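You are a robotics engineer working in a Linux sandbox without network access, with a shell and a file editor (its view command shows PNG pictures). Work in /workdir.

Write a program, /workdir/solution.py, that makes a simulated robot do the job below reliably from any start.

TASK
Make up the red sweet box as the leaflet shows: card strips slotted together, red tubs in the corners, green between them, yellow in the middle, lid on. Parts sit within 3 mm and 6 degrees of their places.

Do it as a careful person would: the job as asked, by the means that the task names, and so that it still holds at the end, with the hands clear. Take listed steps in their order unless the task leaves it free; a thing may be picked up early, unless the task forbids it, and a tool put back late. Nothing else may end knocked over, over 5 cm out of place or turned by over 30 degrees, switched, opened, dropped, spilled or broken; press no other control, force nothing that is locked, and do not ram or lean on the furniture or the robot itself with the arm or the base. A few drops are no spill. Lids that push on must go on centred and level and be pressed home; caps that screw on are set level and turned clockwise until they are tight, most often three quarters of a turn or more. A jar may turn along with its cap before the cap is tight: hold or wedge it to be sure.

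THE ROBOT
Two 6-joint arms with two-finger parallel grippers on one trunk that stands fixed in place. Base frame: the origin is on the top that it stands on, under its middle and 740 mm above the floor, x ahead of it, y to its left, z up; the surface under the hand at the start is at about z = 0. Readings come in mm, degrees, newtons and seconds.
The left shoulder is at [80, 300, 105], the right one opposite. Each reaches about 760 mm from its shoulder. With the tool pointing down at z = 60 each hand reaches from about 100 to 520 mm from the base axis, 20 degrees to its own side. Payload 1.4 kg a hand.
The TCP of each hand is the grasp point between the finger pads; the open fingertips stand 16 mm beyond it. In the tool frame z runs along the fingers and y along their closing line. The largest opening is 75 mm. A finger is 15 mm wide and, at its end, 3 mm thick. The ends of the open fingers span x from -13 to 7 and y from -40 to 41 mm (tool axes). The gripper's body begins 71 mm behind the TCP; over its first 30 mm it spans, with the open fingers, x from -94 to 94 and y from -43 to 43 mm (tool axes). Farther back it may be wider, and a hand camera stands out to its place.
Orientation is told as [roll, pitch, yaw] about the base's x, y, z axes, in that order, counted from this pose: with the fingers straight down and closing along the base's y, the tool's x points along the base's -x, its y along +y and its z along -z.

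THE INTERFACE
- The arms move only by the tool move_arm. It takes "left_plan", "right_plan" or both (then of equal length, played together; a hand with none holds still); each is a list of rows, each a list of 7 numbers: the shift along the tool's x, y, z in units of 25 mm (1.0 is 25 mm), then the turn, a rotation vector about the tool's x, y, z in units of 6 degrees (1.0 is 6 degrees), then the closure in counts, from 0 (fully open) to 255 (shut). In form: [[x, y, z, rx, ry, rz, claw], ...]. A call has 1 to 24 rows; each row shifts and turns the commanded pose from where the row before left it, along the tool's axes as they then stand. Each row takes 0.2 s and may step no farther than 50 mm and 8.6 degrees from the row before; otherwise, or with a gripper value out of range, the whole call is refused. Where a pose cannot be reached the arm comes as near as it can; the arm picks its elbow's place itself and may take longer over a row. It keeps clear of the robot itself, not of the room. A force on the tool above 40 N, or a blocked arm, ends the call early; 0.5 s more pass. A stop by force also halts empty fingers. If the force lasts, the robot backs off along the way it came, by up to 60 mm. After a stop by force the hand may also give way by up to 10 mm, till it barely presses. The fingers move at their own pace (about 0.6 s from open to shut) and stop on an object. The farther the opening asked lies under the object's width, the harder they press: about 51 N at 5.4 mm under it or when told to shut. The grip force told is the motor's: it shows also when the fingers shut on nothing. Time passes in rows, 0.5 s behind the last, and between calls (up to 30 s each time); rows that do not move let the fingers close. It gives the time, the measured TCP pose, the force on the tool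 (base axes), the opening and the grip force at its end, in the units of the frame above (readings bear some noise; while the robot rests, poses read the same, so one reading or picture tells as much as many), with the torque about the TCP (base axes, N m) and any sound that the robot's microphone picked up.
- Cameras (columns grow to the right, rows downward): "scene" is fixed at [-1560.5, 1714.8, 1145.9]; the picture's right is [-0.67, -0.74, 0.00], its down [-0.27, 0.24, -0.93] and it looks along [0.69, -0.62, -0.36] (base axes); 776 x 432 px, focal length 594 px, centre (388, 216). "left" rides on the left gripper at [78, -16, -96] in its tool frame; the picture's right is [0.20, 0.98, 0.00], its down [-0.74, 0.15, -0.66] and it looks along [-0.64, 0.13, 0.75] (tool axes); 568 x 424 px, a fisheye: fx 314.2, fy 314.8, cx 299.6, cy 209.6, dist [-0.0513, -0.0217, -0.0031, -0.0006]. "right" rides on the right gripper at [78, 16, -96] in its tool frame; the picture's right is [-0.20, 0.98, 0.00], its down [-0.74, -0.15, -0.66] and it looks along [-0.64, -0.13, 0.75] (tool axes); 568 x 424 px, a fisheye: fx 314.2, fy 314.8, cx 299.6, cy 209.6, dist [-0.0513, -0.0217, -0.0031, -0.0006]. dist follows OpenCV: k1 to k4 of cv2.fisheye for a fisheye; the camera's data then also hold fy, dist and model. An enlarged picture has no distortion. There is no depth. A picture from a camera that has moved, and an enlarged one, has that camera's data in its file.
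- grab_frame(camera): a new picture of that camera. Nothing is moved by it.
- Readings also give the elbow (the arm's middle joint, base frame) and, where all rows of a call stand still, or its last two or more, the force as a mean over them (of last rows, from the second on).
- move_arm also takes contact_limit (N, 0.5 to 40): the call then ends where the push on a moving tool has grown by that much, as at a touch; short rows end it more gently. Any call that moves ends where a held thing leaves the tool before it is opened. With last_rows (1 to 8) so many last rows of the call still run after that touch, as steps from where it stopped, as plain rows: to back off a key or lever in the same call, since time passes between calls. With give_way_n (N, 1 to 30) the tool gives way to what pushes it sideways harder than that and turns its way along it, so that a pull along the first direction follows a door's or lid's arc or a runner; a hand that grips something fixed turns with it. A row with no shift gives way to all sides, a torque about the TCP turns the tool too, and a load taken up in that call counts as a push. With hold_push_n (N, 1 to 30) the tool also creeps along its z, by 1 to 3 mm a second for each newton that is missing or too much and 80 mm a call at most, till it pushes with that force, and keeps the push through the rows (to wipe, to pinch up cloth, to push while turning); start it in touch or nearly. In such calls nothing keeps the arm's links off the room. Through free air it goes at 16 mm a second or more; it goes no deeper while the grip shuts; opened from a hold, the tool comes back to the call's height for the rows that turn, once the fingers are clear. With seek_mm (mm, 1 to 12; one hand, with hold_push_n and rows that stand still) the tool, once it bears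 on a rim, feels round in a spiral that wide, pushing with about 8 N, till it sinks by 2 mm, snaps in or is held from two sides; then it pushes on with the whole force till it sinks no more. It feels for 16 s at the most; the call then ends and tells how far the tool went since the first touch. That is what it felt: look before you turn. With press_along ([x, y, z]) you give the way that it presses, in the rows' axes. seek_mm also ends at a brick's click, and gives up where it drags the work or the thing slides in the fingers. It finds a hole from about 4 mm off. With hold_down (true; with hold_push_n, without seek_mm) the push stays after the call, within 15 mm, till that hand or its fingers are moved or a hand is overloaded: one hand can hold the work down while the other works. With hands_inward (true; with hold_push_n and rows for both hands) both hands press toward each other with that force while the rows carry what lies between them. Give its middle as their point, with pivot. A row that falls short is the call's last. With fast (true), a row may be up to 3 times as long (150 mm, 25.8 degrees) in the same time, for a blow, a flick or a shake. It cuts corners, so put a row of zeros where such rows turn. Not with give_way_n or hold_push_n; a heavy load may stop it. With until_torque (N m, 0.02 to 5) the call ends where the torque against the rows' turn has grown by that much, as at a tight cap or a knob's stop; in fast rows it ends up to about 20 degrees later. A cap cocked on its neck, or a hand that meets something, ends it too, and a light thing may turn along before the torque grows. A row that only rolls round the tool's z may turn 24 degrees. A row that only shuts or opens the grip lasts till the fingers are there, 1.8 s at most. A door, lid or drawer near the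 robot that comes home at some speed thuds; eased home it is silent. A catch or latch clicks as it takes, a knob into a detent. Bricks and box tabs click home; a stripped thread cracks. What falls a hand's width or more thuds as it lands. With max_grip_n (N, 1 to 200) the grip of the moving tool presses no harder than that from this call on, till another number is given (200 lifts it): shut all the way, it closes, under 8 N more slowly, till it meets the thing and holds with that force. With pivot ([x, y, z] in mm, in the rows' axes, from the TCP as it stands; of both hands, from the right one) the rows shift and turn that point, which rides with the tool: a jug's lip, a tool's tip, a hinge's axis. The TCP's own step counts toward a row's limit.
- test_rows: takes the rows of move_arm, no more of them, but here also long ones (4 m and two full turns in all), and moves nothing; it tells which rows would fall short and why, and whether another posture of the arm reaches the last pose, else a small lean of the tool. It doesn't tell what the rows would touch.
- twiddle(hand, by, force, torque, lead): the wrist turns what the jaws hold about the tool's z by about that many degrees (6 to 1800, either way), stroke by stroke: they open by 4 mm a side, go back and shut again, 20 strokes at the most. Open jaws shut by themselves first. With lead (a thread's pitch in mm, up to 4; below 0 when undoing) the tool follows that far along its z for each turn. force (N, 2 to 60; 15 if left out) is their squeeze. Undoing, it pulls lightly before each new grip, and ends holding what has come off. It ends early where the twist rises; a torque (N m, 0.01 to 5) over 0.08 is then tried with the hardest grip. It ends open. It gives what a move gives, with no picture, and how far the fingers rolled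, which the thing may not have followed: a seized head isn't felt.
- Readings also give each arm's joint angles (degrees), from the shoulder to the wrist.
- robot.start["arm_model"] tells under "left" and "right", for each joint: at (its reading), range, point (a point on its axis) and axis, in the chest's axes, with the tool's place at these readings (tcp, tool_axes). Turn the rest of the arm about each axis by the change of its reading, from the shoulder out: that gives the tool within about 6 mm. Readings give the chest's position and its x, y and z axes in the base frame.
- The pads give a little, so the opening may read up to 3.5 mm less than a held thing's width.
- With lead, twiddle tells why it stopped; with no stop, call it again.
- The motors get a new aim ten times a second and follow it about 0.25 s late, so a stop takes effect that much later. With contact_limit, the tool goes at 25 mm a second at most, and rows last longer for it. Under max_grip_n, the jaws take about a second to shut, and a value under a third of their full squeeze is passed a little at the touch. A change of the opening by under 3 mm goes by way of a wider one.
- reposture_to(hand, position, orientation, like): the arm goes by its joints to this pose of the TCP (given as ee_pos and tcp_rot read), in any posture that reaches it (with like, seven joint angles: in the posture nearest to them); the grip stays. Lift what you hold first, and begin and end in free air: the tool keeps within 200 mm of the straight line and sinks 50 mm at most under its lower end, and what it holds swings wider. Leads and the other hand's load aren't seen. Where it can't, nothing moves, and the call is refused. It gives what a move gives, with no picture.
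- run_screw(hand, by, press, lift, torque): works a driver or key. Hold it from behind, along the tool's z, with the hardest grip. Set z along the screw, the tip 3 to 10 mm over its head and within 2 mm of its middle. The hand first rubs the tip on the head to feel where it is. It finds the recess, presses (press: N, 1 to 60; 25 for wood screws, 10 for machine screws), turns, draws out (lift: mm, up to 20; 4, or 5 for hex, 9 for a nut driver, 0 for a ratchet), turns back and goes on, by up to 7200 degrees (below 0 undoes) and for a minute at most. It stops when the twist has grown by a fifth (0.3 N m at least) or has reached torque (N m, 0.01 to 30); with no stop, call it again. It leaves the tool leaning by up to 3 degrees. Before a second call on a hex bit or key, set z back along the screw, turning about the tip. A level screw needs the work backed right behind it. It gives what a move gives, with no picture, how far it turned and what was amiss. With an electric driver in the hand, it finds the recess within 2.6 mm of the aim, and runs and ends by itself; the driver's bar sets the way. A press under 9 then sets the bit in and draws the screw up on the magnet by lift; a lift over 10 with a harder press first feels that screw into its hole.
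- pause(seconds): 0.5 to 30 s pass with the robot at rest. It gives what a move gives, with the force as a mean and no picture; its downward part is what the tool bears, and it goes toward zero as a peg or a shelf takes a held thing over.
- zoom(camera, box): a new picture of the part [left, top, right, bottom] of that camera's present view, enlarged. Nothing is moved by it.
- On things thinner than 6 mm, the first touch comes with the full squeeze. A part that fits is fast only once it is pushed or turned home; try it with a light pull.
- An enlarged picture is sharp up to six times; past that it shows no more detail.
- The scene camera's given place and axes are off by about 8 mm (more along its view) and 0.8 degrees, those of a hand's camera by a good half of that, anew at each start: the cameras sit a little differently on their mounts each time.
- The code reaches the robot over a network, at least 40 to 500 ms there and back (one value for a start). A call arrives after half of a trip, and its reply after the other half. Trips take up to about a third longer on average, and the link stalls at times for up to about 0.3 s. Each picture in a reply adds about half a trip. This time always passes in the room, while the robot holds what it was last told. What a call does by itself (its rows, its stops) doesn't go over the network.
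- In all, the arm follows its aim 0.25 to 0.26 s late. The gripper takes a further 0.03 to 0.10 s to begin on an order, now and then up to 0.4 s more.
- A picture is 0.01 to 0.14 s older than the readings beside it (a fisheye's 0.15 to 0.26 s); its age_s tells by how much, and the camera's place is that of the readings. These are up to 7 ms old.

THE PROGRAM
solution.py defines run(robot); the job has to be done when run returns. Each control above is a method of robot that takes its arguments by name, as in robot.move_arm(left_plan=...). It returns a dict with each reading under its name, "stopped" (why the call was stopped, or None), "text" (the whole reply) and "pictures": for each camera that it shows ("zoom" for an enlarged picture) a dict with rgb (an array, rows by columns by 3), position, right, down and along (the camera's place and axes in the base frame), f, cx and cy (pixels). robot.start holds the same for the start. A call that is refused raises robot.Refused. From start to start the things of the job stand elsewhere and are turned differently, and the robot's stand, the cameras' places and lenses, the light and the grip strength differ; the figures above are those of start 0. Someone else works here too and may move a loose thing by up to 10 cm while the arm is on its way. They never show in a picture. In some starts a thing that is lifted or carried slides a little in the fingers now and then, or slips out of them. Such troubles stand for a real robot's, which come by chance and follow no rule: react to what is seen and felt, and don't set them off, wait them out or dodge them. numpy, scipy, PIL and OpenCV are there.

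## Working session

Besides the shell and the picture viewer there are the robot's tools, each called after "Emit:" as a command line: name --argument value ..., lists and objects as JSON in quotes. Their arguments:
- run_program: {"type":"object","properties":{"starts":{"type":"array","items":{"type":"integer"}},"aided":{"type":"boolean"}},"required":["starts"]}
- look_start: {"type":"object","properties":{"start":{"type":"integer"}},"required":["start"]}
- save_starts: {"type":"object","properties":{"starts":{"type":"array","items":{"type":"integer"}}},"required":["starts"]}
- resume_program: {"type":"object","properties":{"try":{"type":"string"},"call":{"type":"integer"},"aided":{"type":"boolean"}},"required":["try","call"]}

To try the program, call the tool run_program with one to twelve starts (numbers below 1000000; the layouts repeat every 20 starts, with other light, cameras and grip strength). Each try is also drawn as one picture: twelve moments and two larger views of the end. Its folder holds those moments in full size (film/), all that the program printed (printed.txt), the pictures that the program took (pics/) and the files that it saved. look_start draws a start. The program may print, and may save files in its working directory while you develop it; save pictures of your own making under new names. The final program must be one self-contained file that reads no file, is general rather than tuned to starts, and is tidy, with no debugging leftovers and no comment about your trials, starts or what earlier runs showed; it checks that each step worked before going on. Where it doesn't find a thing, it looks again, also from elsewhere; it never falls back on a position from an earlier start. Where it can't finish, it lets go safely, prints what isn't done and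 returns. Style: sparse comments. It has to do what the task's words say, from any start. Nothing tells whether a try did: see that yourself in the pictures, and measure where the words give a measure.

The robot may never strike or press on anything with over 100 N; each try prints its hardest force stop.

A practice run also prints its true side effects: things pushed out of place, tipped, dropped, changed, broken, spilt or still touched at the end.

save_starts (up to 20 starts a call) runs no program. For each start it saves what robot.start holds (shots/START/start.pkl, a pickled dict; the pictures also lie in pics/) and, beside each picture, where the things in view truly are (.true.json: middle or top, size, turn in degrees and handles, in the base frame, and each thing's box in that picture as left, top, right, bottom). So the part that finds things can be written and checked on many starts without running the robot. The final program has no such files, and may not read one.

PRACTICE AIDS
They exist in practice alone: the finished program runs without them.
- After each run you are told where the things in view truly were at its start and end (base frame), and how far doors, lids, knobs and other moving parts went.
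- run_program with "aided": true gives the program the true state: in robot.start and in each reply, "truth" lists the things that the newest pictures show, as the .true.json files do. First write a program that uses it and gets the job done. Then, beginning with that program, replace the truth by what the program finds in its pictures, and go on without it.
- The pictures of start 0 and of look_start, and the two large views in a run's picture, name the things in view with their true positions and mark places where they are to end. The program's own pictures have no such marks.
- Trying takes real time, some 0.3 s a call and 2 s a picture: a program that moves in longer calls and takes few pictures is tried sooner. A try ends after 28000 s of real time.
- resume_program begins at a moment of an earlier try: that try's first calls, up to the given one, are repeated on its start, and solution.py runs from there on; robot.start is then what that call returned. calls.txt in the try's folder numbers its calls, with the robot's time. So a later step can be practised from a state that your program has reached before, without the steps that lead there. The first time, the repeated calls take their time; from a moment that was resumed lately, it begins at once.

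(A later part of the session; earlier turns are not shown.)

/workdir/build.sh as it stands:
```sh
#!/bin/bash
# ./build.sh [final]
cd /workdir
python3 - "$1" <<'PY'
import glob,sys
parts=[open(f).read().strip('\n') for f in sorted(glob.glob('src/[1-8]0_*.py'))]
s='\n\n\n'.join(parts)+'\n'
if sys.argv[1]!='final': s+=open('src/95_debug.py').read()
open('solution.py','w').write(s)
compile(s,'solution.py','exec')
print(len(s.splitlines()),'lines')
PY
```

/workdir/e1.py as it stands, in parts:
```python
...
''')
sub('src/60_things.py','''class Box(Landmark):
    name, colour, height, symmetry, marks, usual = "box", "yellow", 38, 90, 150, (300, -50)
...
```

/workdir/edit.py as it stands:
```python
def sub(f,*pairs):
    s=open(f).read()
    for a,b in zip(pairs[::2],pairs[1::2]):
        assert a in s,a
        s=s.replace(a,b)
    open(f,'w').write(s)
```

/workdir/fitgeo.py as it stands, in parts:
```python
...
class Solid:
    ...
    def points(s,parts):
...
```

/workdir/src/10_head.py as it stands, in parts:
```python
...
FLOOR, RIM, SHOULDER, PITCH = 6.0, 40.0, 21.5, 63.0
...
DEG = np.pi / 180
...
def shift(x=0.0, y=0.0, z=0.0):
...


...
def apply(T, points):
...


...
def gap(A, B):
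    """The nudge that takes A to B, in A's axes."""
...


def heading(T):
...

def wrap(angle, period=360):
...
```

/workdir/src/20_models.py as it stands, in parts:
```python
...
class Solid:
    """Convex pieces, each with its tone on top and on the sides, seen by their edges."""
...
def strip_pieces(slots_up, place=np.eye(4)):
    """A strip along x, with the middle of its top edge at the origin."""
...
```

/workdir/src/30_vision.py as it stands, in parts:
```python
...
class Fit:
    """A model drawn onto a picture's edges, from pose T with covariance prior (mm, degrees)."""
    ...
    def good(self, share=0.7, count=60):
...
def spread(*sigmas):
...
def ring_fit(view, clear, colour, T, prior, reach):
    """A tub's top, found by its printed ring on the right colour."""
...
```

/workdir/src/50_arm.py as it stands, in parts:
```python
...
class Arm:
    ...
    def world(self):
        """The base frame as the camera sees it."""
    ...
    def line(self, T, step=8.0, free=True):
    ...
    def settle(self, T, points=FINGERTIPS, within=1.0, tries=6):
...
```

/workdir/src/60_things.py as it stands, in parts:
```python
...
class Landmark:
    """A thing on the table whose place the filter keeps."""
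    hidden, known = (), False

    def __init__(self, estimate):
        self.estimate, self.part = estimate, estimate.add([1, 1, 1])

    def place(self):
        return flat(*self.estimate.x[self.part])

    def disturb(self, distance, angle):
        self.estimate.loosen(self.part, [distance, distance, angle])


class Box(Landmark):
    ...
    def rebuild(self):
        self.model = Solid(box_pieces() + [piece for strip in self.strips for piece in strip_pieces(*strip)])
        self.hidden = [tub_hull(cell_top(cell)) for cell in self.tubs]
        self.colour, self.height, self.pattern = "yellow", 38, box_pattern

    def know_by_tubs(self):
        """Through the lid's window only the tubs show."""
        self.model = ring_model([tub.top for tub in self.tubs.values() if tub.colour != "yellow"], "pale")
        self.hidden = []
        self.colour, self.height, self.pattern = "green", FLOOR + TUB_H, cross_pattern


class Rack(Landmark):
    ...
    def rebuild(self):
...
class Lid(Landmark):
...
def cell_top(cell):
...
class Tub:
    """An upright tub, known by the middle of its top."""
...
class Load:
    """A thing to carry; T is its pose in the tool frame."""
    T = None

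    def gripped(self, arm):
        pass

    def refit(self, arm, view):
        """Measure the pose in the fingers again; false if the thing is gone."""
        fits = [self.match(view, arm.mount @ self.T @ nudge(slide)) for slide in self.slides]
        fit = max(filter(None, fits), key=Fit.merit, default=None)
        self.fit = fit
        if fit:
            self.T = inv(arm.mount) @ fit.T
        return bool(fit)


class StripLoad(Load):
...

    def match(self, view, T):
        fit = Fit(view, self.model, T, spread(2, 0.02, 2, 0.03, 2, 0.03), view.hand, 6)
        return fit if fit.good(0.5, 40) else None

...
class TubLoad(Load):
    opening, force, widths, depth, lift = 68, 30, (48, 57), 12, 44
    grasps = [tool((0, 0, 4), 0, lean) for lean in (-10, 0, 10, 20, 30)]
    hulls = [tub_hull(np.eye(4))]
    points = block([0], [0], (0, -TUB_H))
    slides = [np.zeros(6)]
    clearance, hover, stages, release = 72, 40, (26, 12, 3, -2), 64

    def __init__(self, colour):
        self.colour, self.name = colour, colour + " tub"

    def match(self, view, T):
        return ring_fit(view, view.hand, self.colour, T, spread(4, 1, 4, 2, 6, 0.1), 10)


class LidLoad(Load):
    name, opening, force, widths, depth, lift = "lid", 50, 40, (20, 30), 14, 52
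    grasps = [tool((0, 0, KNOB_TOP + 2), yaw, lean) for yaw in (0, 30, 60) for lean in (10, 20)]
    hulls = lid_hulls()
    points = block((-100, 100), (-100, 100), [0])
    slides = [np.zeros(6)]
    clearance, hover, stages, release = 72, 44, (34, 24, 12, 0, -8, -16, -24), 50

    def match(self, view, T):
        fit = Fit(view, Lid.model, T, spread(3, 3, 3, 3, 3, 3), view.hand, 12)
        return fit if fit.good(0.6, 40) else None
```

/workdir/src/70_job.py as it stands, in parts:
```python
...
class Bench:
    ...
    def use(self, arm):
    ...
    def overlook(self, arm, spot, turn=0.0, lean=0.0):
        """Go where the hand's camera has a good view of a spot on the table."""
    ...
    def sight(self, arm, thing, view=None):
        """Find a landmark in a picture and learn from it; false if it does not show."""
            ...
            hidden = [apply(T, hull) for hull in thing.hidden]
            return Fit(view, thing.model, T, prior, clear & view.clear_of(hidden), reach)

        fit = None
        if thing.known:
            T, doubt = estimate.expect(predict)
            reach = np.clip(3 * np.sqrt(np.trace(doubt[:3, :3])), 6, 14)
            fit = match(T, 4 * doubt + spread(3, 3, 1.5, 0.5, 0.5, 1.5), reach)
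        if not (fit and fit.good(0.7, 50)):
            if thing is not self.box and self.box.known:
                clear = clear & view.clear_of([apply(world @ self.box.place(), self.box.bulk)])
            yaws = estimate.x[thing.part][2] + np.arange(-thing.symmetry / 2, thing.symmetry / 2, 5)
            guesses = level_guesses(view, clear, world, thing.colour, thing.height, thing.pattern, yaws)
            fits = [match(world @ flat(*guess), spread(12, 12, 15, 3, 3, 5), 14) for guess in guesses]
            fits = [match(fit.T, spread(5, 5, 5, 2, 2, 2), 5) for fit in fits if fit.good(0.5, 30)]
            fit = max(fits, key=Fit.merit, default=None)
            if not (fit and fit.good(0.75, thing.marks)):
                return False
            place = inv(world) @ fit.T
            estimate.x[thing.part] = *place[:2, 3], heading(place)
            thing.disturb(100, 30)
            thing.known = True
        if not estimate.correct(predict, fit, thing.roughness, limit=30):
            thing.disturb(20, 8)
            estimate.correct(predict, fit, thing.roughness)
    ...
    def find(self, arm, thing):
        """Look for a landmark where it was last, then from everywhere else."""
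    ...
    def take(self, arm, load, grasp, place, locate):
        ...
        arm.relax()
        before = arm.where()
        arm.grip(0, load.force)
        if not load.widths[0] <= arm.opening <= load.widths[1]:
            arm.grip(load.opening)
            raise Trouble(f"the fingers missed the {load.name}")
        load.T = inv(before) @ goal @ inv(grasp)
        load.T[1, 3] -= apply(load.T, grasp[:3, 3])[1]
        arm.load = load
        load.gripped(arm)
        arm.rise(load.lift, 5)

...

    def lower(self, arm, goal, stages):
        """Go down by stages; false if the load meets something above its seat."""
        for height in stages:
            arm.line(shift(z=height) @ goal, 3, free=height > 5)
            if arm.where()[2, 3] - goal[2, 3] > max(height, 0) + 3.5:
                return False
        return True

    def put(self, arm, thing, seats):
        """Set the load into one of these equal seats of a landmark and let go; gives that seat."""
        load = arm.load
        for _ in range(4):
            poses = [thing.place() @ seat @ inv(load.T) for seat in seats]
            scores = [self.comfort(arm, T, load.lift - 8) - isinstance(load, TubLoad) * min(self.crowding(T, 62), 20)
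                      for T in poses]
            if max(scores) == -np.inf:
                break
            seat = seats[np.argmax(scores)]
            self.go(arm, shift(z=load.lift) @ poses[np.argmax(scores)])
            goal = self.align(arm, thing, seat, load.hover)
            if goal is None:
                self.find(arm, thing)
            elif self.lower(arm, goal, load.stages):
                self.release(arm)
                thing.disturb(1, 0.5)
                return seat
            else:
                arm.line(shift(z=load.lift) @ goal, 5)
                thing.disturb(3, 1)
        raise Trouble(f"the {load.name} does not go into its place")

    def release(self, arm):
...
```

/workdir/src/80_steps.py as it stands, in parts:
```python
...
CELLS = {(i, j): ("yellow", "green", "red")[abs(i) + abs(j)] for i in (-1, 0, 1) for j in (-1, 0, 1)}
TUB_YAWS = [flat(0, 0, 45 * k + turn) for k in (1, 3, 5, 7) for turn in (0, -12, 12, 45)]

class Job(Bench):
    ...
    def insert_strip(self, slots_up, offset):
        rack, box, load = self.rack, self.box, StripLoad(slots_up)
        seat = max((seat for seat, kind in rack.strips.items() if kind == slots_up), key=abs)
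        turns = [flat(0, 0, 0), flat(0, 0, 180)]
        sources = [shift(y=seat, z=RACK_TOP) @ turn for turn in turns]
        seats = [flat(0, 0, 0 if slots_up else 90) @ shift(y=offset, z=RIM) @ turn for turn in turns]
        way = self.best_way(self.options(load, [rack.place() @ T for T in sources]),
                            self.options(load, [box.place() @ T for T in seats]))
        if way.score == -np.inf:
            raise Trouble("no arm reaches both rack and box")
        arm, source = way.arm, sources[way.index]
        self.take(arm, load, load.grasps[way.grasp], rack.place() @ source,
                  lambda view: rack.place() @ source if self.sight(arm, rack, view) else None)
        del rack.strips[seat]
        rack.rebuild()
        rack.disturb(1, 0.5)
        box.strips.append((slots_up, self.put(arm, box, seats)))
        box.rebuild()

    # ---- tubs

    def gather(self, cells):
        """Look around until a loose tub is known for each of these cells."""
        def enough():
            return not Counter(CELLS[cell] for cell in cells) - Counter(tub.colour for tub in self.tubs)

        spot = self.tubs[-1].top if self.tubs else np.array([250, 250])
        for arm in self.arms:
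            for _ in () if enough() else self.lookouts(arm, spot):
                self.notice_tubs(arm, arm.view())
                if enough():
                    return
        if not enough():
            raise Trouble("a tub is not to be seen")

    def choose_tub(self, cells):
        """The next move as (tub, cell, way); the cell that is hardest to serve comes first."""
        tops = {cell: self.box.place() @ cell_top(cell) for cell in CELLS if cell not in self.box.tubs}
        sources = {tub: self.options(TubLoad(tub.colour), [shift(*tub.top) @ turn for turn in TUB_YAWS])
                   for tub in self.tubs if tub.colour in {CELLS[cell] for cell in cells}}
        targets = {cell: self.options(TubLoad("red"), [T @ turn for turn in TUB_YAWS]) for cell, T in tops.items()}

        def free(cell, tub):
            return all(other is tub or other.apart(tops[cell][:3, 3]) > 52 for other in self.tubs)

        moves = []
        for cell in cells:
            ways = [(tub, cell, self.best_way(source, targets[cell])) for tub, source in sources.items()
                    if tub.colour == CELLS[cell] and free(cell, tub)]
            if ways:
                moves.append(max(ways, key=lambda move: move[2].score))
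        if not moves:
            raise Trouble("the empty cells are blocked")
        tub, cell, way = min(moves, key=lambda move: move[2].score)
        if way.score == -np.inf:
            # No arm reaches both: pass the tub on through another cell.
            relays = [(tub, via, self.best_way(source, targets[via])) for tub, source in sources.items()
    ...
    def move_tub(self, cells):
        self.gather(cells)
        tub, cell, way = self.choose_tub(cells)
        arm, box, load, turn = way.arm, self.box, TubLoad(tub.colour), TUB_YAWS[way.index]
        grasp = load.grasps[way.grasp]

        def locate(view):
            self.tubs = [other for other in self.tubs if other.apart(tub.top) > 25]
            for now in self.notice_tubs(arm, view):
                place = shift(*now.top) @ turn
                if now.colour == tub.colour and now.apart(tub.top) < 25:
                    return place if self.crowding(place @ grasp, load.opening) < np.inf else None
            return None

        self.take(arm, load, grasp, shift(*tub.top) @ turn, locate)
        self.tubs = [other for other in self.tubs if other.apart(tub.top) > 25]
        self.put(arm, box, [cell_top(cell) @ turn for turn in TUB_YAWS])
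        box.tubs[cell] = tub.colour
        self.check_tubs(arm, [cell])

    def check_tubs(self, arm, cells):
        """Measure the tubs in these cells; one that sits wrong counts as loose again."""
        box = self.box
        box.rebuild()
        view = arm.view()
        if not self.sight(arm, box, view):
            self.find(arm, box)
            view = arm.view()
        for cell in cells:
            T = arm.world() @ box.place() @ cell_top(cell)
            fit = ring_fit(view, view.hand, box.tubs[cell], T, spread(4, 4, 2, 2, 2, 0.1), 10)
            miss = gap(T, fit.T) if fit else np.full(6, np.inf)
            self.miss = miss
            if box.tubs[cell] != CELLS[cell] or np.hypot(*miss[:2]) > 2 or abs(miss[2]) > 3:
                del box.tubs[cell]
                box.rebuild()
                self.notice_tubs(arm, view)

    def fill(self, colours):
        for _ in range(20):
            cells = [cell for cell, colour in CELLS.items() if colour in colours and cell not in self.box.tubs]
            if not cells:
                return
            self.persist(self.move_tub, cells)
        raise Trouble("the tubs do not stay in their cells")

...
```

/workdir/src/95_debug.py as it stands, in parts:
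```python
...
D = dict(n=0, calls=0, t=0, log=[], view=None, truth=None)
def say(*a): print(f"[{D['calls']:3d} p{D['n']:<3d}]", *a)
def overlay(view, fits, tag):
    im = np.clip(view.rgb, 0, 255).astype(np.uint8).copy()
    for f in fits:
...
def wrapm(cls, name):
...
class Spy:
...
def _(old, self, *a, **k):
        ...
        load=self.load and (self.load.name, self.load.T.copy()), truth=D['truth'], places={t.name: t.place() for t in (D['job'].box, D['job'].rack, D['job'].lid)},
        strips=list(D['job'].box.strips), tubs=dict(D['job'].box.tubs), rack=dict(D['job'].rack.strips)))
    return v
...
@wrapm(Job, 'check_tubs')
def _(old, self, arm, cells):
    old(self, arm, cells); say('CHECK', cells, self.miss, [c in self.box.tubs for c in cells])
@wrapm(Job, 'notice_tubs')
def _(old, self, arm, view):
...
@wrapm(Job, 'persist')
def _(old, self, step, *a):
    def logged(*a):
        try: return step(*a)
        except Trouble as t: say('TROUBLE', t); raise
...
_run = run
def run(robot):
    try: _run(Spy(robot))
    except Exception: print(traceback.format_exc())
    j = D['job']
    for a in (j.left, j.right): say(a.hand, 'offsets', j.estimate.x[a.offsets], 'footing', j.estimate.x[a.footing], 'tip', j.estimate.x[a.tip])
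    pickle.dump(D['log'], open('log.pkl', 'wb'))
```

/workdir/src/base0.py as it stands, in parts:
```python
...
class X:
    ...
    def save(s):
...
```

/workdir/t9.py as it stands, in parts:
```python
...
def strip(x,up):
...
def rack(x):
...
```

View /workdir/tmp/a.jpg

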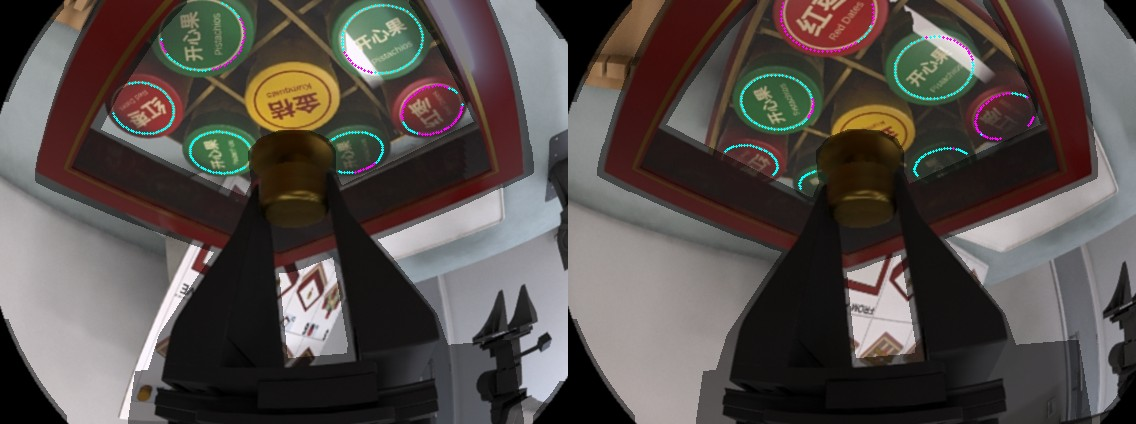

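```bash
cd /workdir; cat > e2.py <<'E'
from edit import sub
sub('src/60_things.py','''    hidden, known = (), False
''','''    hidden, known, share = (), False, 0.7
''','''        self.hidden = []
''','''        self.hidden, self.share = [], 0.55
''','''        self.colour, self.height, self.pattern = "yellow", 38, box_pattern
''','''        self.colour, self.height, self.pattern, self.share = "yellow", 38, box_pattern, 0.7
''','''    T = None

    def gripped''','''    T, origin, trim = None, None, None

    def gripped''','''    clearance, hover, stages, release = 72, 40, (26, 12, 3, -2), 64
''','''    clearance, hover, stages, trim, release = 72, 40, (26, 12, 4, -2), 4, 64
''','''(34, 24, 12, 0, -8, -16, -24), 50''','''(34, 26, 20, 14, 8, 2), 50''')
sub('src/70_job.py','fit.good(0.7, 50)','fit.good(thing.share, 50)','fit.good(0.75, thing.marks)','fit.good(thing.share + 0.05, thing.marks)',
'''        arm.load = load
''','''        arm.load, load.origin = load, goal
''','''    def lower(self, arm, goal, stages):
        """Go down by stages; false if the load meets something above its seat."""
        for height in stages:
            arm.line(shift(z=height) @ goal, 3, free=height > 5)
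''','''    def lower(self, arm, goal):
        """Go down by stages; false if the load meets something above its seat."""
        load = arm.load
        for height in load.stages:
            arm.line(shift(z=height) @ goal, 3, free=height > 5)
            if height == load.trim:
                arm.settle(shift(z=height) @ goal, apply(load.T, load.points), 0.8, 3)
''','''self.lower(arm, goal, load.stages):
                self.release(arm)
''','''self.lower(arm, goal):
                load.press(arm, goal)
                self.release(arm)
''')
sub('src/60_things.py','''    def refit(self, arm, view):
        """Measure''','''    def press(self, arm, goal):
        pass

    def refit(self, arm, view):
        """Measure''','''    def match(self, view, T):
        fit = Fit(view, Lid.model''','''    def press(self, arm, goal):
        for depth in (4, 10, 18, 26):
            arm.line(shift(z=-depth) @ goal, 3, free=False)

    def match(self, view, T):
        fit = Fit(view, Lid.model''')
s=open('src/80_steps.py').read()
a=s.index('    def check_tubs'); b=s.index('    def fill(')
s=s[:a]+'''    def views_of_box(self, arm, turns):
        """Pictures that show the box; a turn of None is the present place."""
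        for turn in turns:
            if turn is not None:
                self.overlook(arm, self.box.place()[:2, 3], turn)
            view = arm.view()
            if self.sight(arm, self.box, view):
                yield view
            elif turn is not None:
                self.find(arm, self.box)

    def check_tubs(self, arm, cells, turns):
        """Measure the tubs in these cells; one that sits wrong counts as loose again."""
        box, unseen = self.box, set(cells)
        for view in self.views_of_box(arm, turns):
            for cell in list(unseen):
                tub, T = box.tubs[cell], arm.world() @ box.place() @ cell_top(cell)
                fit = ring_fit(view, view.hand, tub.colour, T, spread(4, 4, 2, 2, 2, 0.1), 10)
                if fit and fit.count > 36:
                    unseen.remove(cell)
                    miss = gap(T, fit.T)
                    self.miss[cell] = miss
                    tub.top = cell_top(cell)[:3, 3] + miss[:3]
                    if tub.colour != CELLS[cell] or np.hypot(*miss[:2]) > 2.1 or abs(miss[2]) > 3:
                        del box.tubs[cell]
                        self.tubs.append(Tub(tub.colour, apply(box.place(), tub.top)))
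            if not unseen:
                break
        for cell in unseen:
            del box.tubs[cell]
        box.rebuild()

'''+s[b:]
s=s.replace('''        box.tubs[cell] = tub.colour
        self.check_tubs(arm, [cell])
''','''        box.tubs[cell] = Tub(tub.colour, cell_top(cell)[:3, 3])
        box.rebuild()
        self.check_tubs(arm, [cell], (None, 0, 60, -60))
''')
s=s.replace('''        box.strips.append((slots_up, self.put(arm, box, seats)))
        box.rebuild()
''','''        seat = self.put(arm, box, seats)
        box.strips.append((slots_up, seat))
        box.rebuild()
        self.check_strip(arm, slots_up, seat)

    def check_strip(self, arm, slots_up, seat):
        """Seen from the side, the top edge tells whether the strip is home."""
        model = Solid(strip_pieces(slots_up), spacing=2.0)
        top = model.points[:, 2] > -1
        model.points, model.tangents = model.points[top], model.tangents[top]
        way = self.box.place()[:2, 3] - arm.base[:2]
        across = wrap(heading(self.box.place() @ seat) + 90 - np.arctan2(way[1], way[0]) / DEG, 180)
        for view in self.views_of_box(arm, np.clip([across, across - 30, across + 30], -75, 75)):
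            T = arm.world() @ self.box.place() @ seat
            fit = Fit(view, model, T, spread(0.5, 0.1, 5, 0.1, 3, 0.05), view.hand, 8)
            self.fit, self.miss["strip"] = fit, gap(T, fit.T)
            if fit.good(0.4, 40):
                return
''')
a=s.index('        self.put(arm, box, seats)\n        self.overlook'); 
s=s[:a]+'''        self.put(arm, box, seats)
        box.hidden = [apply(shift(z=SHOULDER), hull) for hull in load.hulls]
        for view in self.views_of_box(arm, (None, 0, 60, -60)):
            T = arm.world() @ box.place() @ shift(z=SHOULDER)
            fit = Fit(view, lid.model, T, spread(3, 3, 8, 3, 3, 2), view.hand, 14)
            self.fit = fit
            self.note_lid(gap(T, fit.T))

    def note_lid(self, miss):
        pass

    # ---- the whole

    def persist(self, step, *arguments):
        for attempts_left in range(4, -1, -1):
            try:
                return step(*arguments)
            except Trouble:
                if not attempts_left or any(arm.load for arm in self.arms):
                    raise

    def prepare(self):
        for arm in self.arms:
            self.persist(self.find_fingers, arm)
        for arm in self.arms:
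            self.persist(self.calibrate, arm)
        self.persist(self.read_rack)

    def work(self):
        self.prepare()
        for slots_up, offset in STRIPS[len(self.box.strips):]:
            self.persist(self.insert_strip, slots_up, offset)
        for _ in range(4):
            self.fill(("green", "yellow"))
            self.fill(("green", "yellow", "red"))
            self.persist(lambda: self.check_tubs(self.right, self.box.tubs, (0, 70, -70, 35)))
            if len(self.box.tubs) == len(CELLS):
                break
        self.box.know_by_tubs()
        self.persist(self.close_box)
        self.use(None)


def run(robot):
    Job(robot).work()
'''
s=s.replace('''TUB_YAWS =''','''STRIPS = [(slots_up, offset) for slots_up in (True, False) for offset in (PITCH / 2, -PITCH / 2)]
TUB_YAWS =''')
open('src/80_steps.py','w').write(s)
sub('src/95_debug.py','''tubs=dict(D['job'].box.tubs)''','''tubs={c: (t.colour, t.top.copy()) for c, t in D['job'].box.tubs.items()}''',
'''def _(old, self, arm, cells):
    old(self, arm, cells); say('CHECK', cells, self.miss, [c in self.box.tubs for c in cells])
''','''def _(old, self, arm, cells, turns):
    cells = list(cells); self.miss = {}; old(self, arm, cells, turns)
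    for c in cells: say('CHECK', c, self.miss.get(c), c in self.box.tubs)
@wrapm(Job, 'check_strip')
def _(old, self, *a):
    self.miss = {}; r = old(self, *a); f = self.fit; overlay(D['view'], [f], 'strip'); say('CHECK strip', f'{f.share:.2f}/{f.count}', self.miss.get('strip')); return r
@wrapm(Job, 'note_lid')
def _(old, self, miss):
    f = self.fit; overlay(D['view'], [f], 'lidon'); say('CHECK lid', f'{f.share:.2f}/{f.count}', miss)
import sys, types, os
def register():
    m = types.ModuleType(__name__); m.__dict__.update(globals()); sys.modules[__name__] = m
class Pk(pickle.Pickler):
    def persistent_id(s, o):
        if isinstance(o, Spy): return 'robot'
        if isinstance(o, (Fit, Solid, Line)) or (isinstance(o, types.FunctionType) and '<' in o.__qualname__): return 'none'
class Up(pickle.Unpickler):
    def persistent_load(s, k): return D['robot'] if k == 'robot' else None
''','''def _(old, self, step, *a):
''','''def _(old, self, step, *a):
    with open(f"state{D['calls']:03d}.pkl", 'wb') as f: Pk(f).dump((self, D['n'], D['calls']))
''','''    try: _run(Spy(robot))
''','''    register(); D['robot'] = Spy(robot)
    try:
        if robot.start['t'] > 1:
            j, D['n'], D['calls'] = Up(open(open('/workdir/resume.txt').read().strip(), 'rb')).load()
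            D['job'] = j; j.box.rebuild(); j.rack.rebuild(); Job.prepare = lambda s: None
            j.work()
        else: _run(D['robot'])
''','''    pickle.dump(D['log'], open('log.pkl', 'wb'))''','''    with open('log.pkl', 'wb') as f: pickle.dump(D['log'], f)''')
s=open('src/95_debug.py').read()
s=s.replace('''def say(*a): print(f"[{D['calls']:3d} p{D['n']:<3d}]", *a)''','''def say(*a):
    with open('trace.txt', 'a') as f: print(f"[{D['calls']:3d} p{D['n']:<3d}]", *a, file=f)
    if a[0] in ('TROUBLE', 'STOP', 'SOUND', 'END'): print(f"[{D['calls']:3d} p{D['n']:<3d}]", *a)''').replace("except Exception: print(traceback.format_exc())","except Exception: say(traceback.format_exc()); say('END', traceback.format_exc().splitlines()[-1])")
open('src/95_debug.py','w').write(s)
E
python3 e2.py; ./build.sh; du -sh runs/011_start6; df -h /workdir | tail -1
```

```text
1561 lines
128M	runs/011_start6
/dev/vda        252G  2.1G   80G   3% /
```

Emit:
run_program --starts '[0,1,2]'

```text
start 0: the program ran to its end; ended at 606 s after 389 calls; force stops 0; side effects: gift red is still touched; picture: runs/012_start0/film.png
truly, at the start (base frame, mm): 
truly, at the end (base frame, mm): red sweet box middle [334.0, -40.0, 20.0], turned -90.0 degrees; slotted card strip middle [334.0, -9.0, 23.0], turned 0.0 degrees; slotted card strip middle [334.0, -72.0, 23.0], turned 0.0 degrees; slotted card strip middle [365.0, -41.0, 23.0], turned 90.0 degrees; slotted card strip middle [303.0, -41.0, 23.0], turned 90.0 degrees; pistachio tub middle [398.0, -41.0, 33.0], turned -161.0 degrees; red date tub middle [279.0, 221.0, 35.0], turned -102.0 degrees; red date tub middle [272.0, -105.0, 33.0], turned 17.0 degrees; kumquat tub middle [334.0, -42.0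, 33.0], turned 150.0 degrees; pistachio tub middle [334.0, 21.0, 33.0], turned -135.0 degrees; red date tub middle [272.0, 20.0, 33.0], turned -93.0 degrees; pistachio tub middle [336.0, -105.0, 33.0], turned 99.0 degrees; pistachio tub middle [271.0, -42.0, 33.0], turned -120.0 degrees; red date tub middle [311.0, -12.0, 99.0], turned -109.0 degrees; sweet box lid middle [343.0, -454.0, 36.0], turned -88.0 degrees; white tub tray middle [377.0, 220.0, 7.0], turned -91.0 degrees
[389 p99 ] TROUBLE the red tub does not go into its place
[389 p99 ] END <run_path>.Trouble: the red tub does not go into its place

start 1: the program ran to its end; ended at 818 s after 493 calls; force stops 0; side effects: none; picture: runs/012_start1/film.png
truly, at the start (base frame, mm): 
truly, at the end (base frame, mm): red sweet box middle [322.0, -53.0, 20.0], turned -94.0 degrees; slotted card strip middle [324.0, -21.0, 23.0], turned -4.0 degrees; slotted card strip middle [319.0, -84.0, 23.0], turned -4.0 degrees; slotted card strip middle [353.0, -55.0, 23.0], turned 86.0 degrees; slotted card strip middle [290.0, -50.0, 23.0], turned 86.0 degrees; pistachio tub middle [326.0, 10.0, 33.0], turned 153.0 degrees; red date tub middle [230.0, 207.0, 35.0], turned -67.0 degrees; red date tub middle [264.0, 12.0, 33.0], turned -73.0 degrees; kumquat tub middle [321.0, -53.0, 33.0], turned -125.0 degrees; pistachio tub middle [259.0, -48.0, 33.0], turned -112.0 degrees; red date tub middle [255.0, -112.0, 33.0], turned 176.0 degrees; pistachio tub middle [318.0, -117.0, 33.0], turned -143.0 degrees; pistachio tub middle [384.0, -57.0, 33.0], turned -137.0 degrees; red date tub middle [399.0, 127.0, 35.0], turned -88.0 degrees; sweet box lid middle [366.0, -494.0, 36.0], turned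 -109.0 degrees; white tub tray middle [314.0, 209.0, 7.0], turned -89.0 degrees
[216 p54 ] STOP stopped in row 10 (left hand): the held thing left the tool; the commanded pose is now the measured one []
[218 p55 ] TROUBLE the yellow tub has slipped from the fingers
[409 p91 ] TROUBLE the red tub is not where it was
[431 p97 ] TROUBLE the red tub is not where it was
[454 p103] TROUBLE the red tub is not where it was
[472 p109] TROUBLE the red tub is not where it was
[493 p115] TROUBLE the red tub is not where it was
[493 p115] END <run_path>.Trouble: the red tub is not where it was

start 2: the program ran to its end; ended at 875 s after 424 calls; force stops 0; side effects: gift red is still touched; picture: runs/012_start2/film.png
truly, at the start (base frame, mm): 
truly, at the end (base frame, mm): red sweet box middle [244.0, -110.0, 20.0], turned -91.0 degrees; slotted card strip middle [245.0, -79.0, 23.0], turned -1.0 degrees; slotted card strip middle [244.0, -142.0, 23.0], turned -1.0 degrees; slotted card strip middle [276.0, -112.0, 23.0], turned 89.0 degrees; slotted card strip middle [213.0, -110.0, 23.0], turned 89.0 degrees; pistachio tub middle [251.0, -50.0, 33.0], turned 78.0 degrees; red date tub middle [177.0, 171.0, 35.0], turned -69.0 degrees; red date tub middle [165.0, 85.0, 35.0], turned -75.0 degrees; kumquat tub middle [244.0, -110.0, 33.0], turned -136.0 degrees; pistachio tub middle [246.0, -173.0, 33.0], turned -107.0 degrees; red date tub middle [186.0, 463.0, 100.0], turned -7.0 degrees; pistachio tub middle [307.0, -112.0, 33.0], turned -130.0 degrees; pistachio tub middle [186.0, -109.0, 33.0], turned -63.0 degrees; red date tub middle [344.0, 84.0, 35.0], turned -90.0 degrees; sweet box lid middle [365.0, -565.0, 36.0], turned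 -83.0 degrees; strip rack middle [277.0, -307.0, 10.0], turned -97.0 degrees
[290 p70 ] TROUBLE the red tub is not where it was
[309 p74 ] TROUBLE the red tub has slipped from the fingers
[348 p92 ] TROUBLE a tub is not to be seen
[386 p110] TROUBLE a tub is not to be seen
[424 p128] TROUBLE a tub is not to be seen
[424 p128] END <run_path>.Trouble: a tub is not to be seen
```

```bash
cd /workdir; for s in 0 1 2; do echo == $s; grep "CHECK\|TROUBLE\|TAKE\|STOP\|NOT" runs/012_start$s/trace.txt | cut -c1-130 | awk '!/CHECK \(/ || /False/' | head -42; done
```

```text
== 0
[ 27 p12 ] TAKE strip right at [ 409.  -199.6   42. ] tool [-11.8  -0.    0. ]
[ 66 p23 ] CHECK strip 0.96/55 [-0.1  0.   0.7  0.  -0.2  0. ]
[ 66 p23 ] TAKE strip right at [ 402.5 -231.2   42. ] tool [-12.5  -0.    0. ]
[ 95 p31 ] CHECK strip 1.00/80 [-0.2 -0.  -0.2  0.  -0.2  0. ]
[ 95 p31 ] TAKE strip right at [ 389.5 -290.5   42. ] tool [-12.7  -0.    0. ]
[120 p37 ] CHECK strip 1.00/91 [-0.  -0.   0.3 -0.   0.1  0. ]
[120 p37 ] TAKE strip right at [ 395.7 -261.3   42. ] tool [-12.7  -0.    0. ]
[148 p45 ] CHECK strip 0.98/61 [-0.1 -0.   0.4 -0.  -0.1 -0. ]
[151 p46 ] TAKE green tub left at [290.8 307.2  61.8] tool [-0. 20. -0.]
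[174 p51 ] TAKE green tub left at [476.2 298.5  58.1] tool [-0. 20. -0.]
[200 p57 ] CHECK (0, -1) [-0.  -2.3 -0.5 -0.1  0.1  0. ] False
[200 p57 ] TAKE yellow tub left at [376.4 305.6  63.3] tool [-0. 10.  0.]
[226 p62 ] TAKE green tub left at [ 330.5 -105.7   59.5] tool [-57.  20.   0.]
[251 p66 ] TAKE green tub left at [461.9 220.2  59.6] tool [-0. 10.  0.]
[278 p71 ] TAKE green tub left at [372.9 220.5  62.5] tool [-0. 10.  0.]
[304 p76 ] TAKE red tub left at [371.6 138.1  61.3] tool [-33.  10.   0.]
[332 p82 ] TAKE red tub left at [289.4 124.6  62.3] tool [-33.  20.   0.]
[359 p88 ] TAKE red tub left at [459.5 134.5  60.1] tool [-33.  10.   0.]
[375 p92 ] sight l box NOT FOUND
[379 p94 ] sight l box NOT FOUND
[383 p96 ] sight l box NOT FOUND
[387 p98 ] sight l box NOT FOUND
[389 p99 ] TROUBLE the red tub does not go into its place
== 1
[ 26 p12 ] TAKE strip right at [ 312.1 -215.1   42. ] tool [ 2.7 -0.   0. ]
[ 51 p18 ] CHECK strip 1.00/58 [ 0.2 -0.   0.1  0.   0.1 -0. ]
[ 51 p18 ] TAKE strip right at [ 313.  -244.8   42. ] tool [ 2.6 -0.   0. ]
[ 75 p24 ] CHECK strip 1.00/80 [-0.3 -0.   0.2  0.   0.1  0. ]
[ 75 p24 ] TAKE strip right at [ 316.2 -305.2   42. ] tool [ 2.3 -0.   0. ]
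[102 p32 ] CHECK strip 1.00/91 [ 0.3  0.   0.1 -0.  -0.1  0. ]
[102 p32 ] TAKE strip right at [ 314.7 -275.6   42. ] tool [ 2.1 -0.   0. ]
[136 p40 ] CHECK strip 1.00/65 [-0.1 -0.   0.  -0.  -0.1 -0. ]
[139 p41 ] TAKE green tub left at [394.6 294.5  59.4] tool [-0. 20. -0.]
[179 p48 ] TAKE green tub left at [395.8 209.7  58.5] tool [-0. 20. -0.]
[206 p52 ] CHECK (1, 0) [ 0.8 -2.1 -0.2  0.1 -0.   0. ] False
[206 p52 ] TAKE yellow tub left at [311.5 294.   62.3] tool [-0. 10.  0.]
[216 p54 ] STOP stopped in row 10 (left hand): the held thing left the tool; the commanded pose is now the measured one []
[218 p55 ] TROUBLE the yellow tub has slipped from the fingers
[220 p56 ] TAKE yellow tub left at [310.5 296.4  62.7] tool [-0. 10.  0.]
[247 p60 ] TAKE green tub left at [388.2 -56.6  59.8] tool [-45.  20.   0.]
[287 p67 ] TAKE green tub left at [313.9 213.4  60.3] tool [-0. 10.  0.]
[315 p73 ] TAKE green tub left at [227.  293.5  61.6] tool [33. 10.  0.]
[338 p77 ] TAKE red tub left at [315.9 129.9  59.1] tool [-33.  30.   0.]
[370 p83 ] sight l box NOT FOUND
[372 p84 ] TAKE red tub left at [232.7 124.7  60.9] tool [-45.  10.   0.]
[396 p89 ] TAKE red tub right at [404.  131.7  60.4] tool [57. 30. -0.]
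[409 p91 ] TROUBLE the red tub is not where it was
[419 p95 ] TAKE red tub right at [399.5 131.9  62.1] tool [57. 30. -0.]
[431 p97 ] TROUBLE the red tub is not where it was
[441 p101] TAKE red tub right at [399.1 132.3  61.9] tool [57. 30. -0.]
[454 p103] TROUBLE the red tub is not where it was
[464 p107] TAKE red tub right at [398.7 132.4  61.9] tool [57. 30. -0.]
[472 p109] TROUBLE the red tub is not where it was
[482 p113] TAKE red tub right at [398.8 132.3  61.5] tool [57. 30. -0.]
[493 p115] TROUBLE the red tub is not where it was
    say('TAKE', load.name, arm.hand, 'at', place[:3, 3], 'tool', tool_angles(place @ grasp)); return old(self, arm, load, grasp, p
== 2
[ 27 p12 ] TAKE strip right at [ 273.5 -266.6   42. ] tool [-8. -0.  0.]
[ 52 p18 ] CHECK strip 1.00/56 [-0.1  0.   0.1  0.   0.   0. ]
[ 52 p18 ] TAKE strip right at [ 269.  -295.1   42. ] tool [-7.7 -0.   0. ]
[ 78 p26 ] CHECK strip 1.00/80 [-0.  -0.  -0.3  0.   0.1 -0. ]
[ 78 p26 ] TAKE strip right at [ 260.8 -353.6   42. ] tool [-7.6 -0.   0. ]
[108 p34 ] CHECK strip 1.00/91 [-0.2  0.   0.1 -0.  -0.4 -0. ]
[108 p34 ] TAKE strip right at [ 264.1 -324.2   42. ] tool [-7.9 -0.   0. ]
[134 p40 ] CHECK strip 0.98/62 [ 0.  -0.   0.3 -0.   0.1  0. ]
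[139 p42 ] TAKE green tub left at [258.7 165.6  59.8] tool [-33.  20.   0.]
[168 p46 ] TAKE yellow tub left at [261.8 252.1  58.9] tool [-0. 10.  0.]
[199 p51 ] TAKE green tub left at [346.1 249.   59.8] tool [-0. 20. -0.]
[226 p57 ] TAKE green tub left at [344.5 164.9  59.9] tool [-33.  10.   0.]
[256 p63 ] TAKE green tub left at [177.5 253.3  60.7] tool [33. -0.  0.]
[287 p69 ] TAKE red tub left at [256.8  80.4  58.3] tool [-45.  30.  -0.]
[290 p70 ] TROUBLE the red tub is not where it was
[290 p70 ] TAKE red tub left at [295.9 127.9  59.8] tool [-33.  30.   0.]
[309 p74 ] load red tub NOT SEEN
[309 p74 ] TROUBLE the red tub has slipped from the fingers
[348 p92 ] TROUBLE a tub is not to be seen
[386 p110] TROUBLE a tub is not to be seen
[424 p128] TROUBLE a tub is not to be seen
```

```bash
cd /workdir; sed -n '/^\[359/,/TROUBLE/p' runs/012_start0/trace.txt | cut -c1-170; echo; sed -n '/^\[174.*TAKE/,/^\[200.*TAKE/p' runs/012_start0/trace.txt | cut -c1-190; echo;  sed -n '/^\[206.*TAKE/,/^\[220.*TAKE/p' runs/012_start1/trace.txt | cut -c1-170; grep -n -A3 "^21[4-7]" runs/012_start1/calls.txt | cut -c1-200 | head
```

```text
[359 p88 ] sight l box 0.96/55 surprise 2 [328.3 -37.9   0.8] change [-0.4  1.  -0.3 -0.   0.  -0. ]
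[359 p88 ] CHECK (-1, -1) [ 1.2 -1.7 -0.2  0.4  0.3  0. ] True
[359 p88 ] TAKE red tub left at [459.5 134.5  60.1] tool [-33.  10.   0.]
[361 p88 ] grip 68 -> 67.7 0.1 moved [ 0.5 -0.   0.1  0.   0.1  0.1]
[362 p89 ] tubs r[454,136,63] known 2
[364 p89 ] settle 10.8 -> 1.4 in 2
[366 p90 ] tubs r[453,134,62] known 2
[368 p90 ] settle 1.9 -> 0.8 in 2
[369 p91 ] tubs r[454,135,63] known 2
[371 p91 ] grip 0 -> 52.2 29.6 moved [ 0.1  0.2 -0.1 -0.1  0.  -0. ]
[375 p92 ] load red tub 1.00/55 [ 0.1 -0.2 -0.1  0.8  0.  -0. ]
[375 p92 ] sight l box NOT FOUND
[377 p93 ] sight l box 0.99/170 surprise 7 [328.3 -38.8   0.6] change [-0.5 -2.3  0.2 -0.1 -0.  -0.4]
[379 p94 ] load red tub 1.00/55 [-0. -0.  0.  0.  0. -0.]
[379 p94 ] sight l box NOT FOUND
[381 p95 ] sight l box 0.98/169 surprise 4 [328.1 -39.2   0.5] change [-0.6 -1.3  0.3 -0.  -0.1 -0.2]
[383 p96 ] load red tub 1.00/55 [-0. -0.  0. -0. -0. -0.]
[383 p96 ] sight l box NOT FOUND
[385 p97 ] sight l box 0.98/167 surprise 1 [328.  -39.3   0.5] change [-0.1 -0.5  0.1  0.  -0.1 -0.1]
[387 p98 ] load red tub 1.00/55 [-0.  0.  0. -0. -0. -0.]
[387 p98 ] sight l box NOT FOUND
[389 p99 ] sight l box 0.99/169 surprise 1 [328.  -39.4   0.5] change [-0.2 -0.4  0.3  0.  -0.1 -0.1]
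[389 p99 ] TROUBLE the red tub does not go into its place

[174 p51 ] TAKE green tub left at [476.2 298.5  58.1] tool [-0. 20. -0.]
[176 p51 ] grip 68 -> 67.7 0.0 moved [ 0.8  0.6  0.3  0.2 -0.  -0.1]
[177 p52 ] tubs r[459,135,60] g[460,221,62] g[475,300,63] known 8
[178 p52 ] settle 9.3 -> 0.8 in 1
[180 p53 ] tubs r[458,136,59] g[459,220,61] g[474,300,62] y[376,306,63] known 8
[181 p53 ] settle 2.2 -> 0.8 in 1
[182 p54 ] tubs r[458,135,59] g[459,220,61] g[475,300,62] y[376,306,63] known 8
[184 p54 ] grip 0 -> 52.9 29.2 moved [-0.1 -0.1 -0.1 -0.  -0.   0. ]
[187 p55 ] load green tub 1.00/55 [ 0.  -0.3  0.4  1.1  0.2  0. ]
[187 p55 ] sight l box 0.96/257 surprise 6 [329.5 -41.3   0.5] change [-1.  -0.9  0.8 -0.1  0.   0.2]
[189 p55 ] settle 3.1 -> 0.7 in 2
[190 p56 ] load green tub 1.00/55 [-0. -0.  0.  0. -0.  0.]
[190 p56 ] sight l box 0.93/232 surprise 10 [329.6 -41.3   0.5] change [0.4 0.5 0.1 0.  0.  0.2]
[192 p56 ] settle 1.4 -> 0.6 in 2
[193 p56 ] push z 88.9 miss [-0.4 -0.6  0.1] [0.  0.2 0.1] F [ 4.  -5.8  1.2] lag [-0.  -0.9  0.9 -0.8  0.   0. ]
[194 p56 ] push z 74.9 miss [-0.2 -0.8  0.3] [ 0.1 -0.2 -0. ] F [ 4.  -7.   1.8] lag [-0.  -0.5  0.3 -0.2  0.  -0. ]
[195 p56 ] push z 66.9 miss [-0.4 -0.2 -0.8] [0.  0.1 0.1] F [-2.3  3.4 -1.4] lag [-0.   0.4  0.4 -0.4  0.3 -0.1]
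[195 p56 ] settle 0.6 -> 0.6 in 0
[196 p56 ] push z 60.9 miss [-0.  -1.3  2.7] [ 0.  -0.2  0.1] F [ 1.9 -2.5  1.6] lag [-0.1 -0.   1.1 -0.8 -0.  -0. ]
[196 p56 ] RELEASE green tub tool [-56.2  20.3  -1.4] load in box [ -0.  -64.3  60.7  -0.1  -0.2]
[198 p56 ] grip 64 -> 64.1 0.0 moved [-0.1 -0.2 -0.  -0.  -0.   0. ]
[200 p57 ] sight l box 0.96/223 surprise 6 [329.8 -40.3   0.6] change [ 0.3  1.  -0.5  0.   0.   0. ]
[200 p57 ] CHECK (0, -1) [-0.  -2.3 -0.5 -0.1  0.1  0. ] False
[200 p57 ] TAKE yellow tub left at [376.4 305.6  63.3] tool [-0. 10.  0.]

[206 p52 ] TAKE yellow tub left at [311.5 294.   62.3] tool [-0. 10.  0.]
[208 p52 ] grip 68 -> 67.7 0.1 moved [-0.3 -0.3  0.2  0.   0.   0.1]
[209 p53 ] tubs r[318,130,59] r[402,132,59] g[314,214,61] y[311,298,62] known 8
[211 p53 ] settle 12.5 -> 0.6 in 2
[213 p54 ] tubs r[316,129,59] r[398,133,62] g[314,213,61] y[311,297,62] known 8
[215 p54 ] grip 0 -> 52.8 31.0 moved [0.  0.2 0.1 0.  0.  0.1]
[216 p54 ] STOP stopped in row 10 (left hand): the held thing left the tool; the commanded pose is now the measured one []
[218 p55 ] TROUBLE the yellow tub has slipped from the fingers
[220 p56 ] tubs r[317,129,60] r[232,127,60] r[229,211,61] r[402,132,59] g[313,214,61] g[226,295,62] y[310,296,63] known 8
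[220 p56 ] TAKE yellow tub left at [310.5 296.4  62.7] tool [-0. 10.  0.]
214:214 343.8 s move_arm
215:215 345.6 s move_arm
216:216 348.1 s move_arm
217:217 352.9 s move_arm
218-218 353.0 s grab_frame
219-219 357.0 s move_arm
220-220 357.1 s grab_frame
```

```bash
cd /workdir; sed -n '/^\[396.*TAKE/,/^\[419.*TAKE/p' runs/012_start1/trace.txt | cut -c1-170; echo; sed -n '/^\[287.*TAKE/,/^\[315/p' runs/012_start2/trace.txt | cut -c1-170; ls runs/012_start2/pics | sed -n '68,76p'
```

```text
[396 p89 ] TAKE red tub right at [404.  131.7  60.4] tool [57. 30. -0.]
[401 p89 ] grip 68 -> 67.7 0.1 moved [-0.1 -0.2 -0.3  0.  -0.   0.1]
[402 p90 ] tubs r[400,130,61] known 2
[407 p90 ] settle 14.5 -> 0.5 in 5
[409 p91 ] tubs  known 1
[409 p91 ] TROUBLE the red tub is not where it was
[413 p92 ] tubs r[227,209,62] known 1
[415 p93 ] tubs  known 1
[417 p94 ] tubs r[228,210,61] known 1
[419 p95 ] tubs r[400,132,62] known 2
[419 p95 ] TAKE red tub right at [399.5 131.9  62.1] tool [57. 30. -0.]

[287 p69 ] TAKE red tub left at [256.8  80.4  58.3] tool [-45.  30.  -0.]
[289 p69 ] grip 68 -> 68.3 0.0 moved [ 0.1  0.1  0.1 -0.  -0.  -0. ]
[290 p70 ] tubs r[296,128,60] r[342,80,59] known 4
[290 p70 ] TROUBLE the red tub is not where it was
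[290 p70 ] TAKE red tub left at [295.9 127.9  59.8] tool [-33.  30.   0.]
[292 p70 ] grip 68 -> 68.3 0.0 moved [ 0.2  0.   0.  -0.  -0.  -0. ]
[293 p71 ] tubs r[296,127,60] r[342,80,59] known 4
[294 p71 ] settle 11.8 -> 0.7 in 1
[296 p72 ] tubs r[296,127,59] known 4
[298 p72 ] grip 0 -> 52.4 30.3 moved [-0.3  0.2  0.1 -0.1 -0.1  0. ]
[302 p73 ] load red tub 0.98/56 [-0.2  0.   0.  -0.2 -0.1  0. ]
[302 p73 ] sight l box 0.98/65 surprise 9 [ 238.8 -113.    -2.4] change [-3.7 -1.9  0.5 -0.1  0.5 -0.3]
[308 p73 ] settle 5.1 -> 1.3 in 6
[309 p74 ] load red tub NOT SEEN
[309 p74 ] TROUBLE the red tub has slipped from the fingers
[312 p75 ] tubs r[176,169,61] r[173,84,61] known 3
[314 p76 ] tubs r[347,84,61] known 3
[316 p77 ] tubs r[175,169,61] known 3
[318 p78 ] tubs r[346,83,62] known 3
[320 p79 ] tubs r[348,81,60] r[176,168,61] r[173,83,59] known 3
[322 p80 ] tubs  known 3
[324 p81 ] tubs  known 3
[326 p82 ] tubs  known 3
[328 p83 ] tubs  known 3
[332 p84 ] tubs r[176,170,61] r[174,85,62] known 3
[334 p85 ] tubs r[175,85,62] r[179,171,60] known 3
[336 p86 ] tubs r[349,84,60] known 3
[338 p87 ] tubs  known 3
[340 p88 ] tubs  known 3
[342 p89 ] tubs  known 3
[344 p90 ] tubs  known 3
[346 p91 ] tubs  known 3
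[348 p92 ] tubs  known 3
[348 p92 ] TROUBLE a tub is not to be seen
[351 p93 ] tubs r[344,82,62] known 3
[353 p94 ] tubs r[176,167,61] r[172,83,61] known 3
[355 p95 ] tubs r[175,169,61] known 3
[357 p96 ] tubs r[343,82,62] known 3
[359 p97 ] tubs r[345,80,59] r[175,168,60] known 3
[361 p98 ] tubs  known 3
[363 p99 ] tubs  known 3
[365 p100] tubs  known 3
[367 p101] tubs  known 3
[370 p102] tubs r[176,170,62] r[173,85,63] known 3
[372 p103] tubs r[175,85,62] r[180,172,60] known 3
[374 p104] tubs r[346,82,61] known 3
[376 p105] tubs  known 3
[378 p106] tubs  known 3
[380 p107] tubs  known 3
[382 p108] tubs  known 3
[384 p109] tubs  known 3
[386 p110] tubs  known 3
[386 p110] TROUBLE a tub is not to be seen
[389 p111] tubs r[342,81,61] known 3
[391 p112] tubs r[176,167,61] r[172,83,61] known 3
[393 p113] tubs r[175,170,62] known 3
[395 p114] tubs r[340,80,62] known 3
[397 p115] tubs r[343,78,59] r[176,168,61] known 3
[399 p116] tubs  known 3
[401 p117] tubs  known 3
[403 p118] tubs  known 3
[405 p119] tubs  known 3
[408 p120] tubs r[176,170,61] r[163,84,62] known 3
[410 p121] tubs r[165,84,62] r[179,171,60] known 3
[412 p122] tubs r[344,80,61] known 3
[414 p123] tubs  known 3
[416 p124] tubs  known 3
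[418 p125] tubs  known 3
[420 p126] tubs  known 3
[422 p127] tubs  known 3
[424 p128] tubs  known 3
[424 p128] TROUBLE a tub is not to be seen
[424 p128] Traceback (most recent call last):
  File "solution.py", line 1557, in run
    else: _run(D['robot'])
          ~~~~^^^^^^^^^^^^
  File "solution.py", line 1436, in run
    Job(robot).work()
    ~~~~~~~~~~~~~~~^^
  File "solution.py", line 1426, in work
    self.fill(("green", "yellow", "red"))
    ~~~~~~~~~^^^^^^^^^^^^^^^^^^^^^^^^^^^^
  File "solution.py", line 1375, in fill
    self.persist(self.move_tub, cells)
    ~~~~~~~~~~~~^^^^^^^^^^^^^^^^^^^^^^
  File "solution.py", line 1457, in <lambda>
    setattr(cls, name, lambda self, *a, **k: f(old, self, *a, **k))
                                             ~^^^^^^^^^^^^^^^^^^^^
  File "solution.py", line 1542, in _
    return old(self, logged, *a)
  File "solution.py", line 1408, in persist
    return step(*arguments)
  File "solution.py", line 1540, in logged
    try: return step(*a)
                ~~~~^^^^
  File "solution.py", line 1318, in move_tub
    self.gather(cells)
    ~~~~~~~~~~~^^^^^^^
  File "solution.py", line 1286, in gather
    raise Trouble("a tub is not to be seen")
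<run_path>.Trouble: a tub is not to be seen

[424 p128] END <run_path>.Trouble: a tub is not to be seen
[424 p128] left offsets [ 1.   0.1  0.2 -0.8 -0.2  1.4] footing [-1.9  0.  -0.7] tip [-0.5 -0.1 -0.3 -0.  -0.  -0. ]
[424 p128] right offsets [-1.1  0.4  1.3  1.  -0.6 -0.9] footing [ 0.3 -0.2 -1.1] tip [-1.6 -0.3 -1.6 -0.1 -0.2 -0. ]
115_zoom.png
120_right.json
120_right.png
121_zoom.json
121_zoom.png
133_right.json
133_right.png
137_right.json
137_right.png
```

```bash
cd /workdir; cat > pv.py <<'E'
# python3 pv.py cols scale run:n ...   -> tmp/a.jpg
import sys,pickle,numpy as np,cv2
from PIL import Image
cols,sc=int(sys.argv[1]),float(sys.argv[2]); ims=[]; cache={}
for a in sys.argv[3:]:
    if ':' in a: r,n=a.split(':')
    else: n=a
    if r not in cache: cache={r:{e['n']:e for e in pickle.load(open(f'runs/{r}/log.pkl','rb'))}}
    im=np.array(cache[r][int(n)]['pic']['rgb'])[:424,:568].astype(np.uint8).copy()
    im=cv2.resize(im,None,fx=sc,fy=sc,interpolation=cv2.INTER_AREA if sc<1 else cv2.INTER_CUBIC)
    cv2.putText(im,r[4:]+':'+n,(3,14),0,.45,(255,255,0),1); ims.append(im)
while len(ims)%cols: ims.append(ims[0]*0)
Image.fromarray(np.vstack([np.hstack(ims[i:i+cols]) for i in range(0,len(ims),cols)])).save('tmp/a.jpg',quality=90)
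E
python3 pv.py 3 0.9 012_start0:92 012_start1:91 90 012_start2:73 74 70
```

```text
(no output)
```

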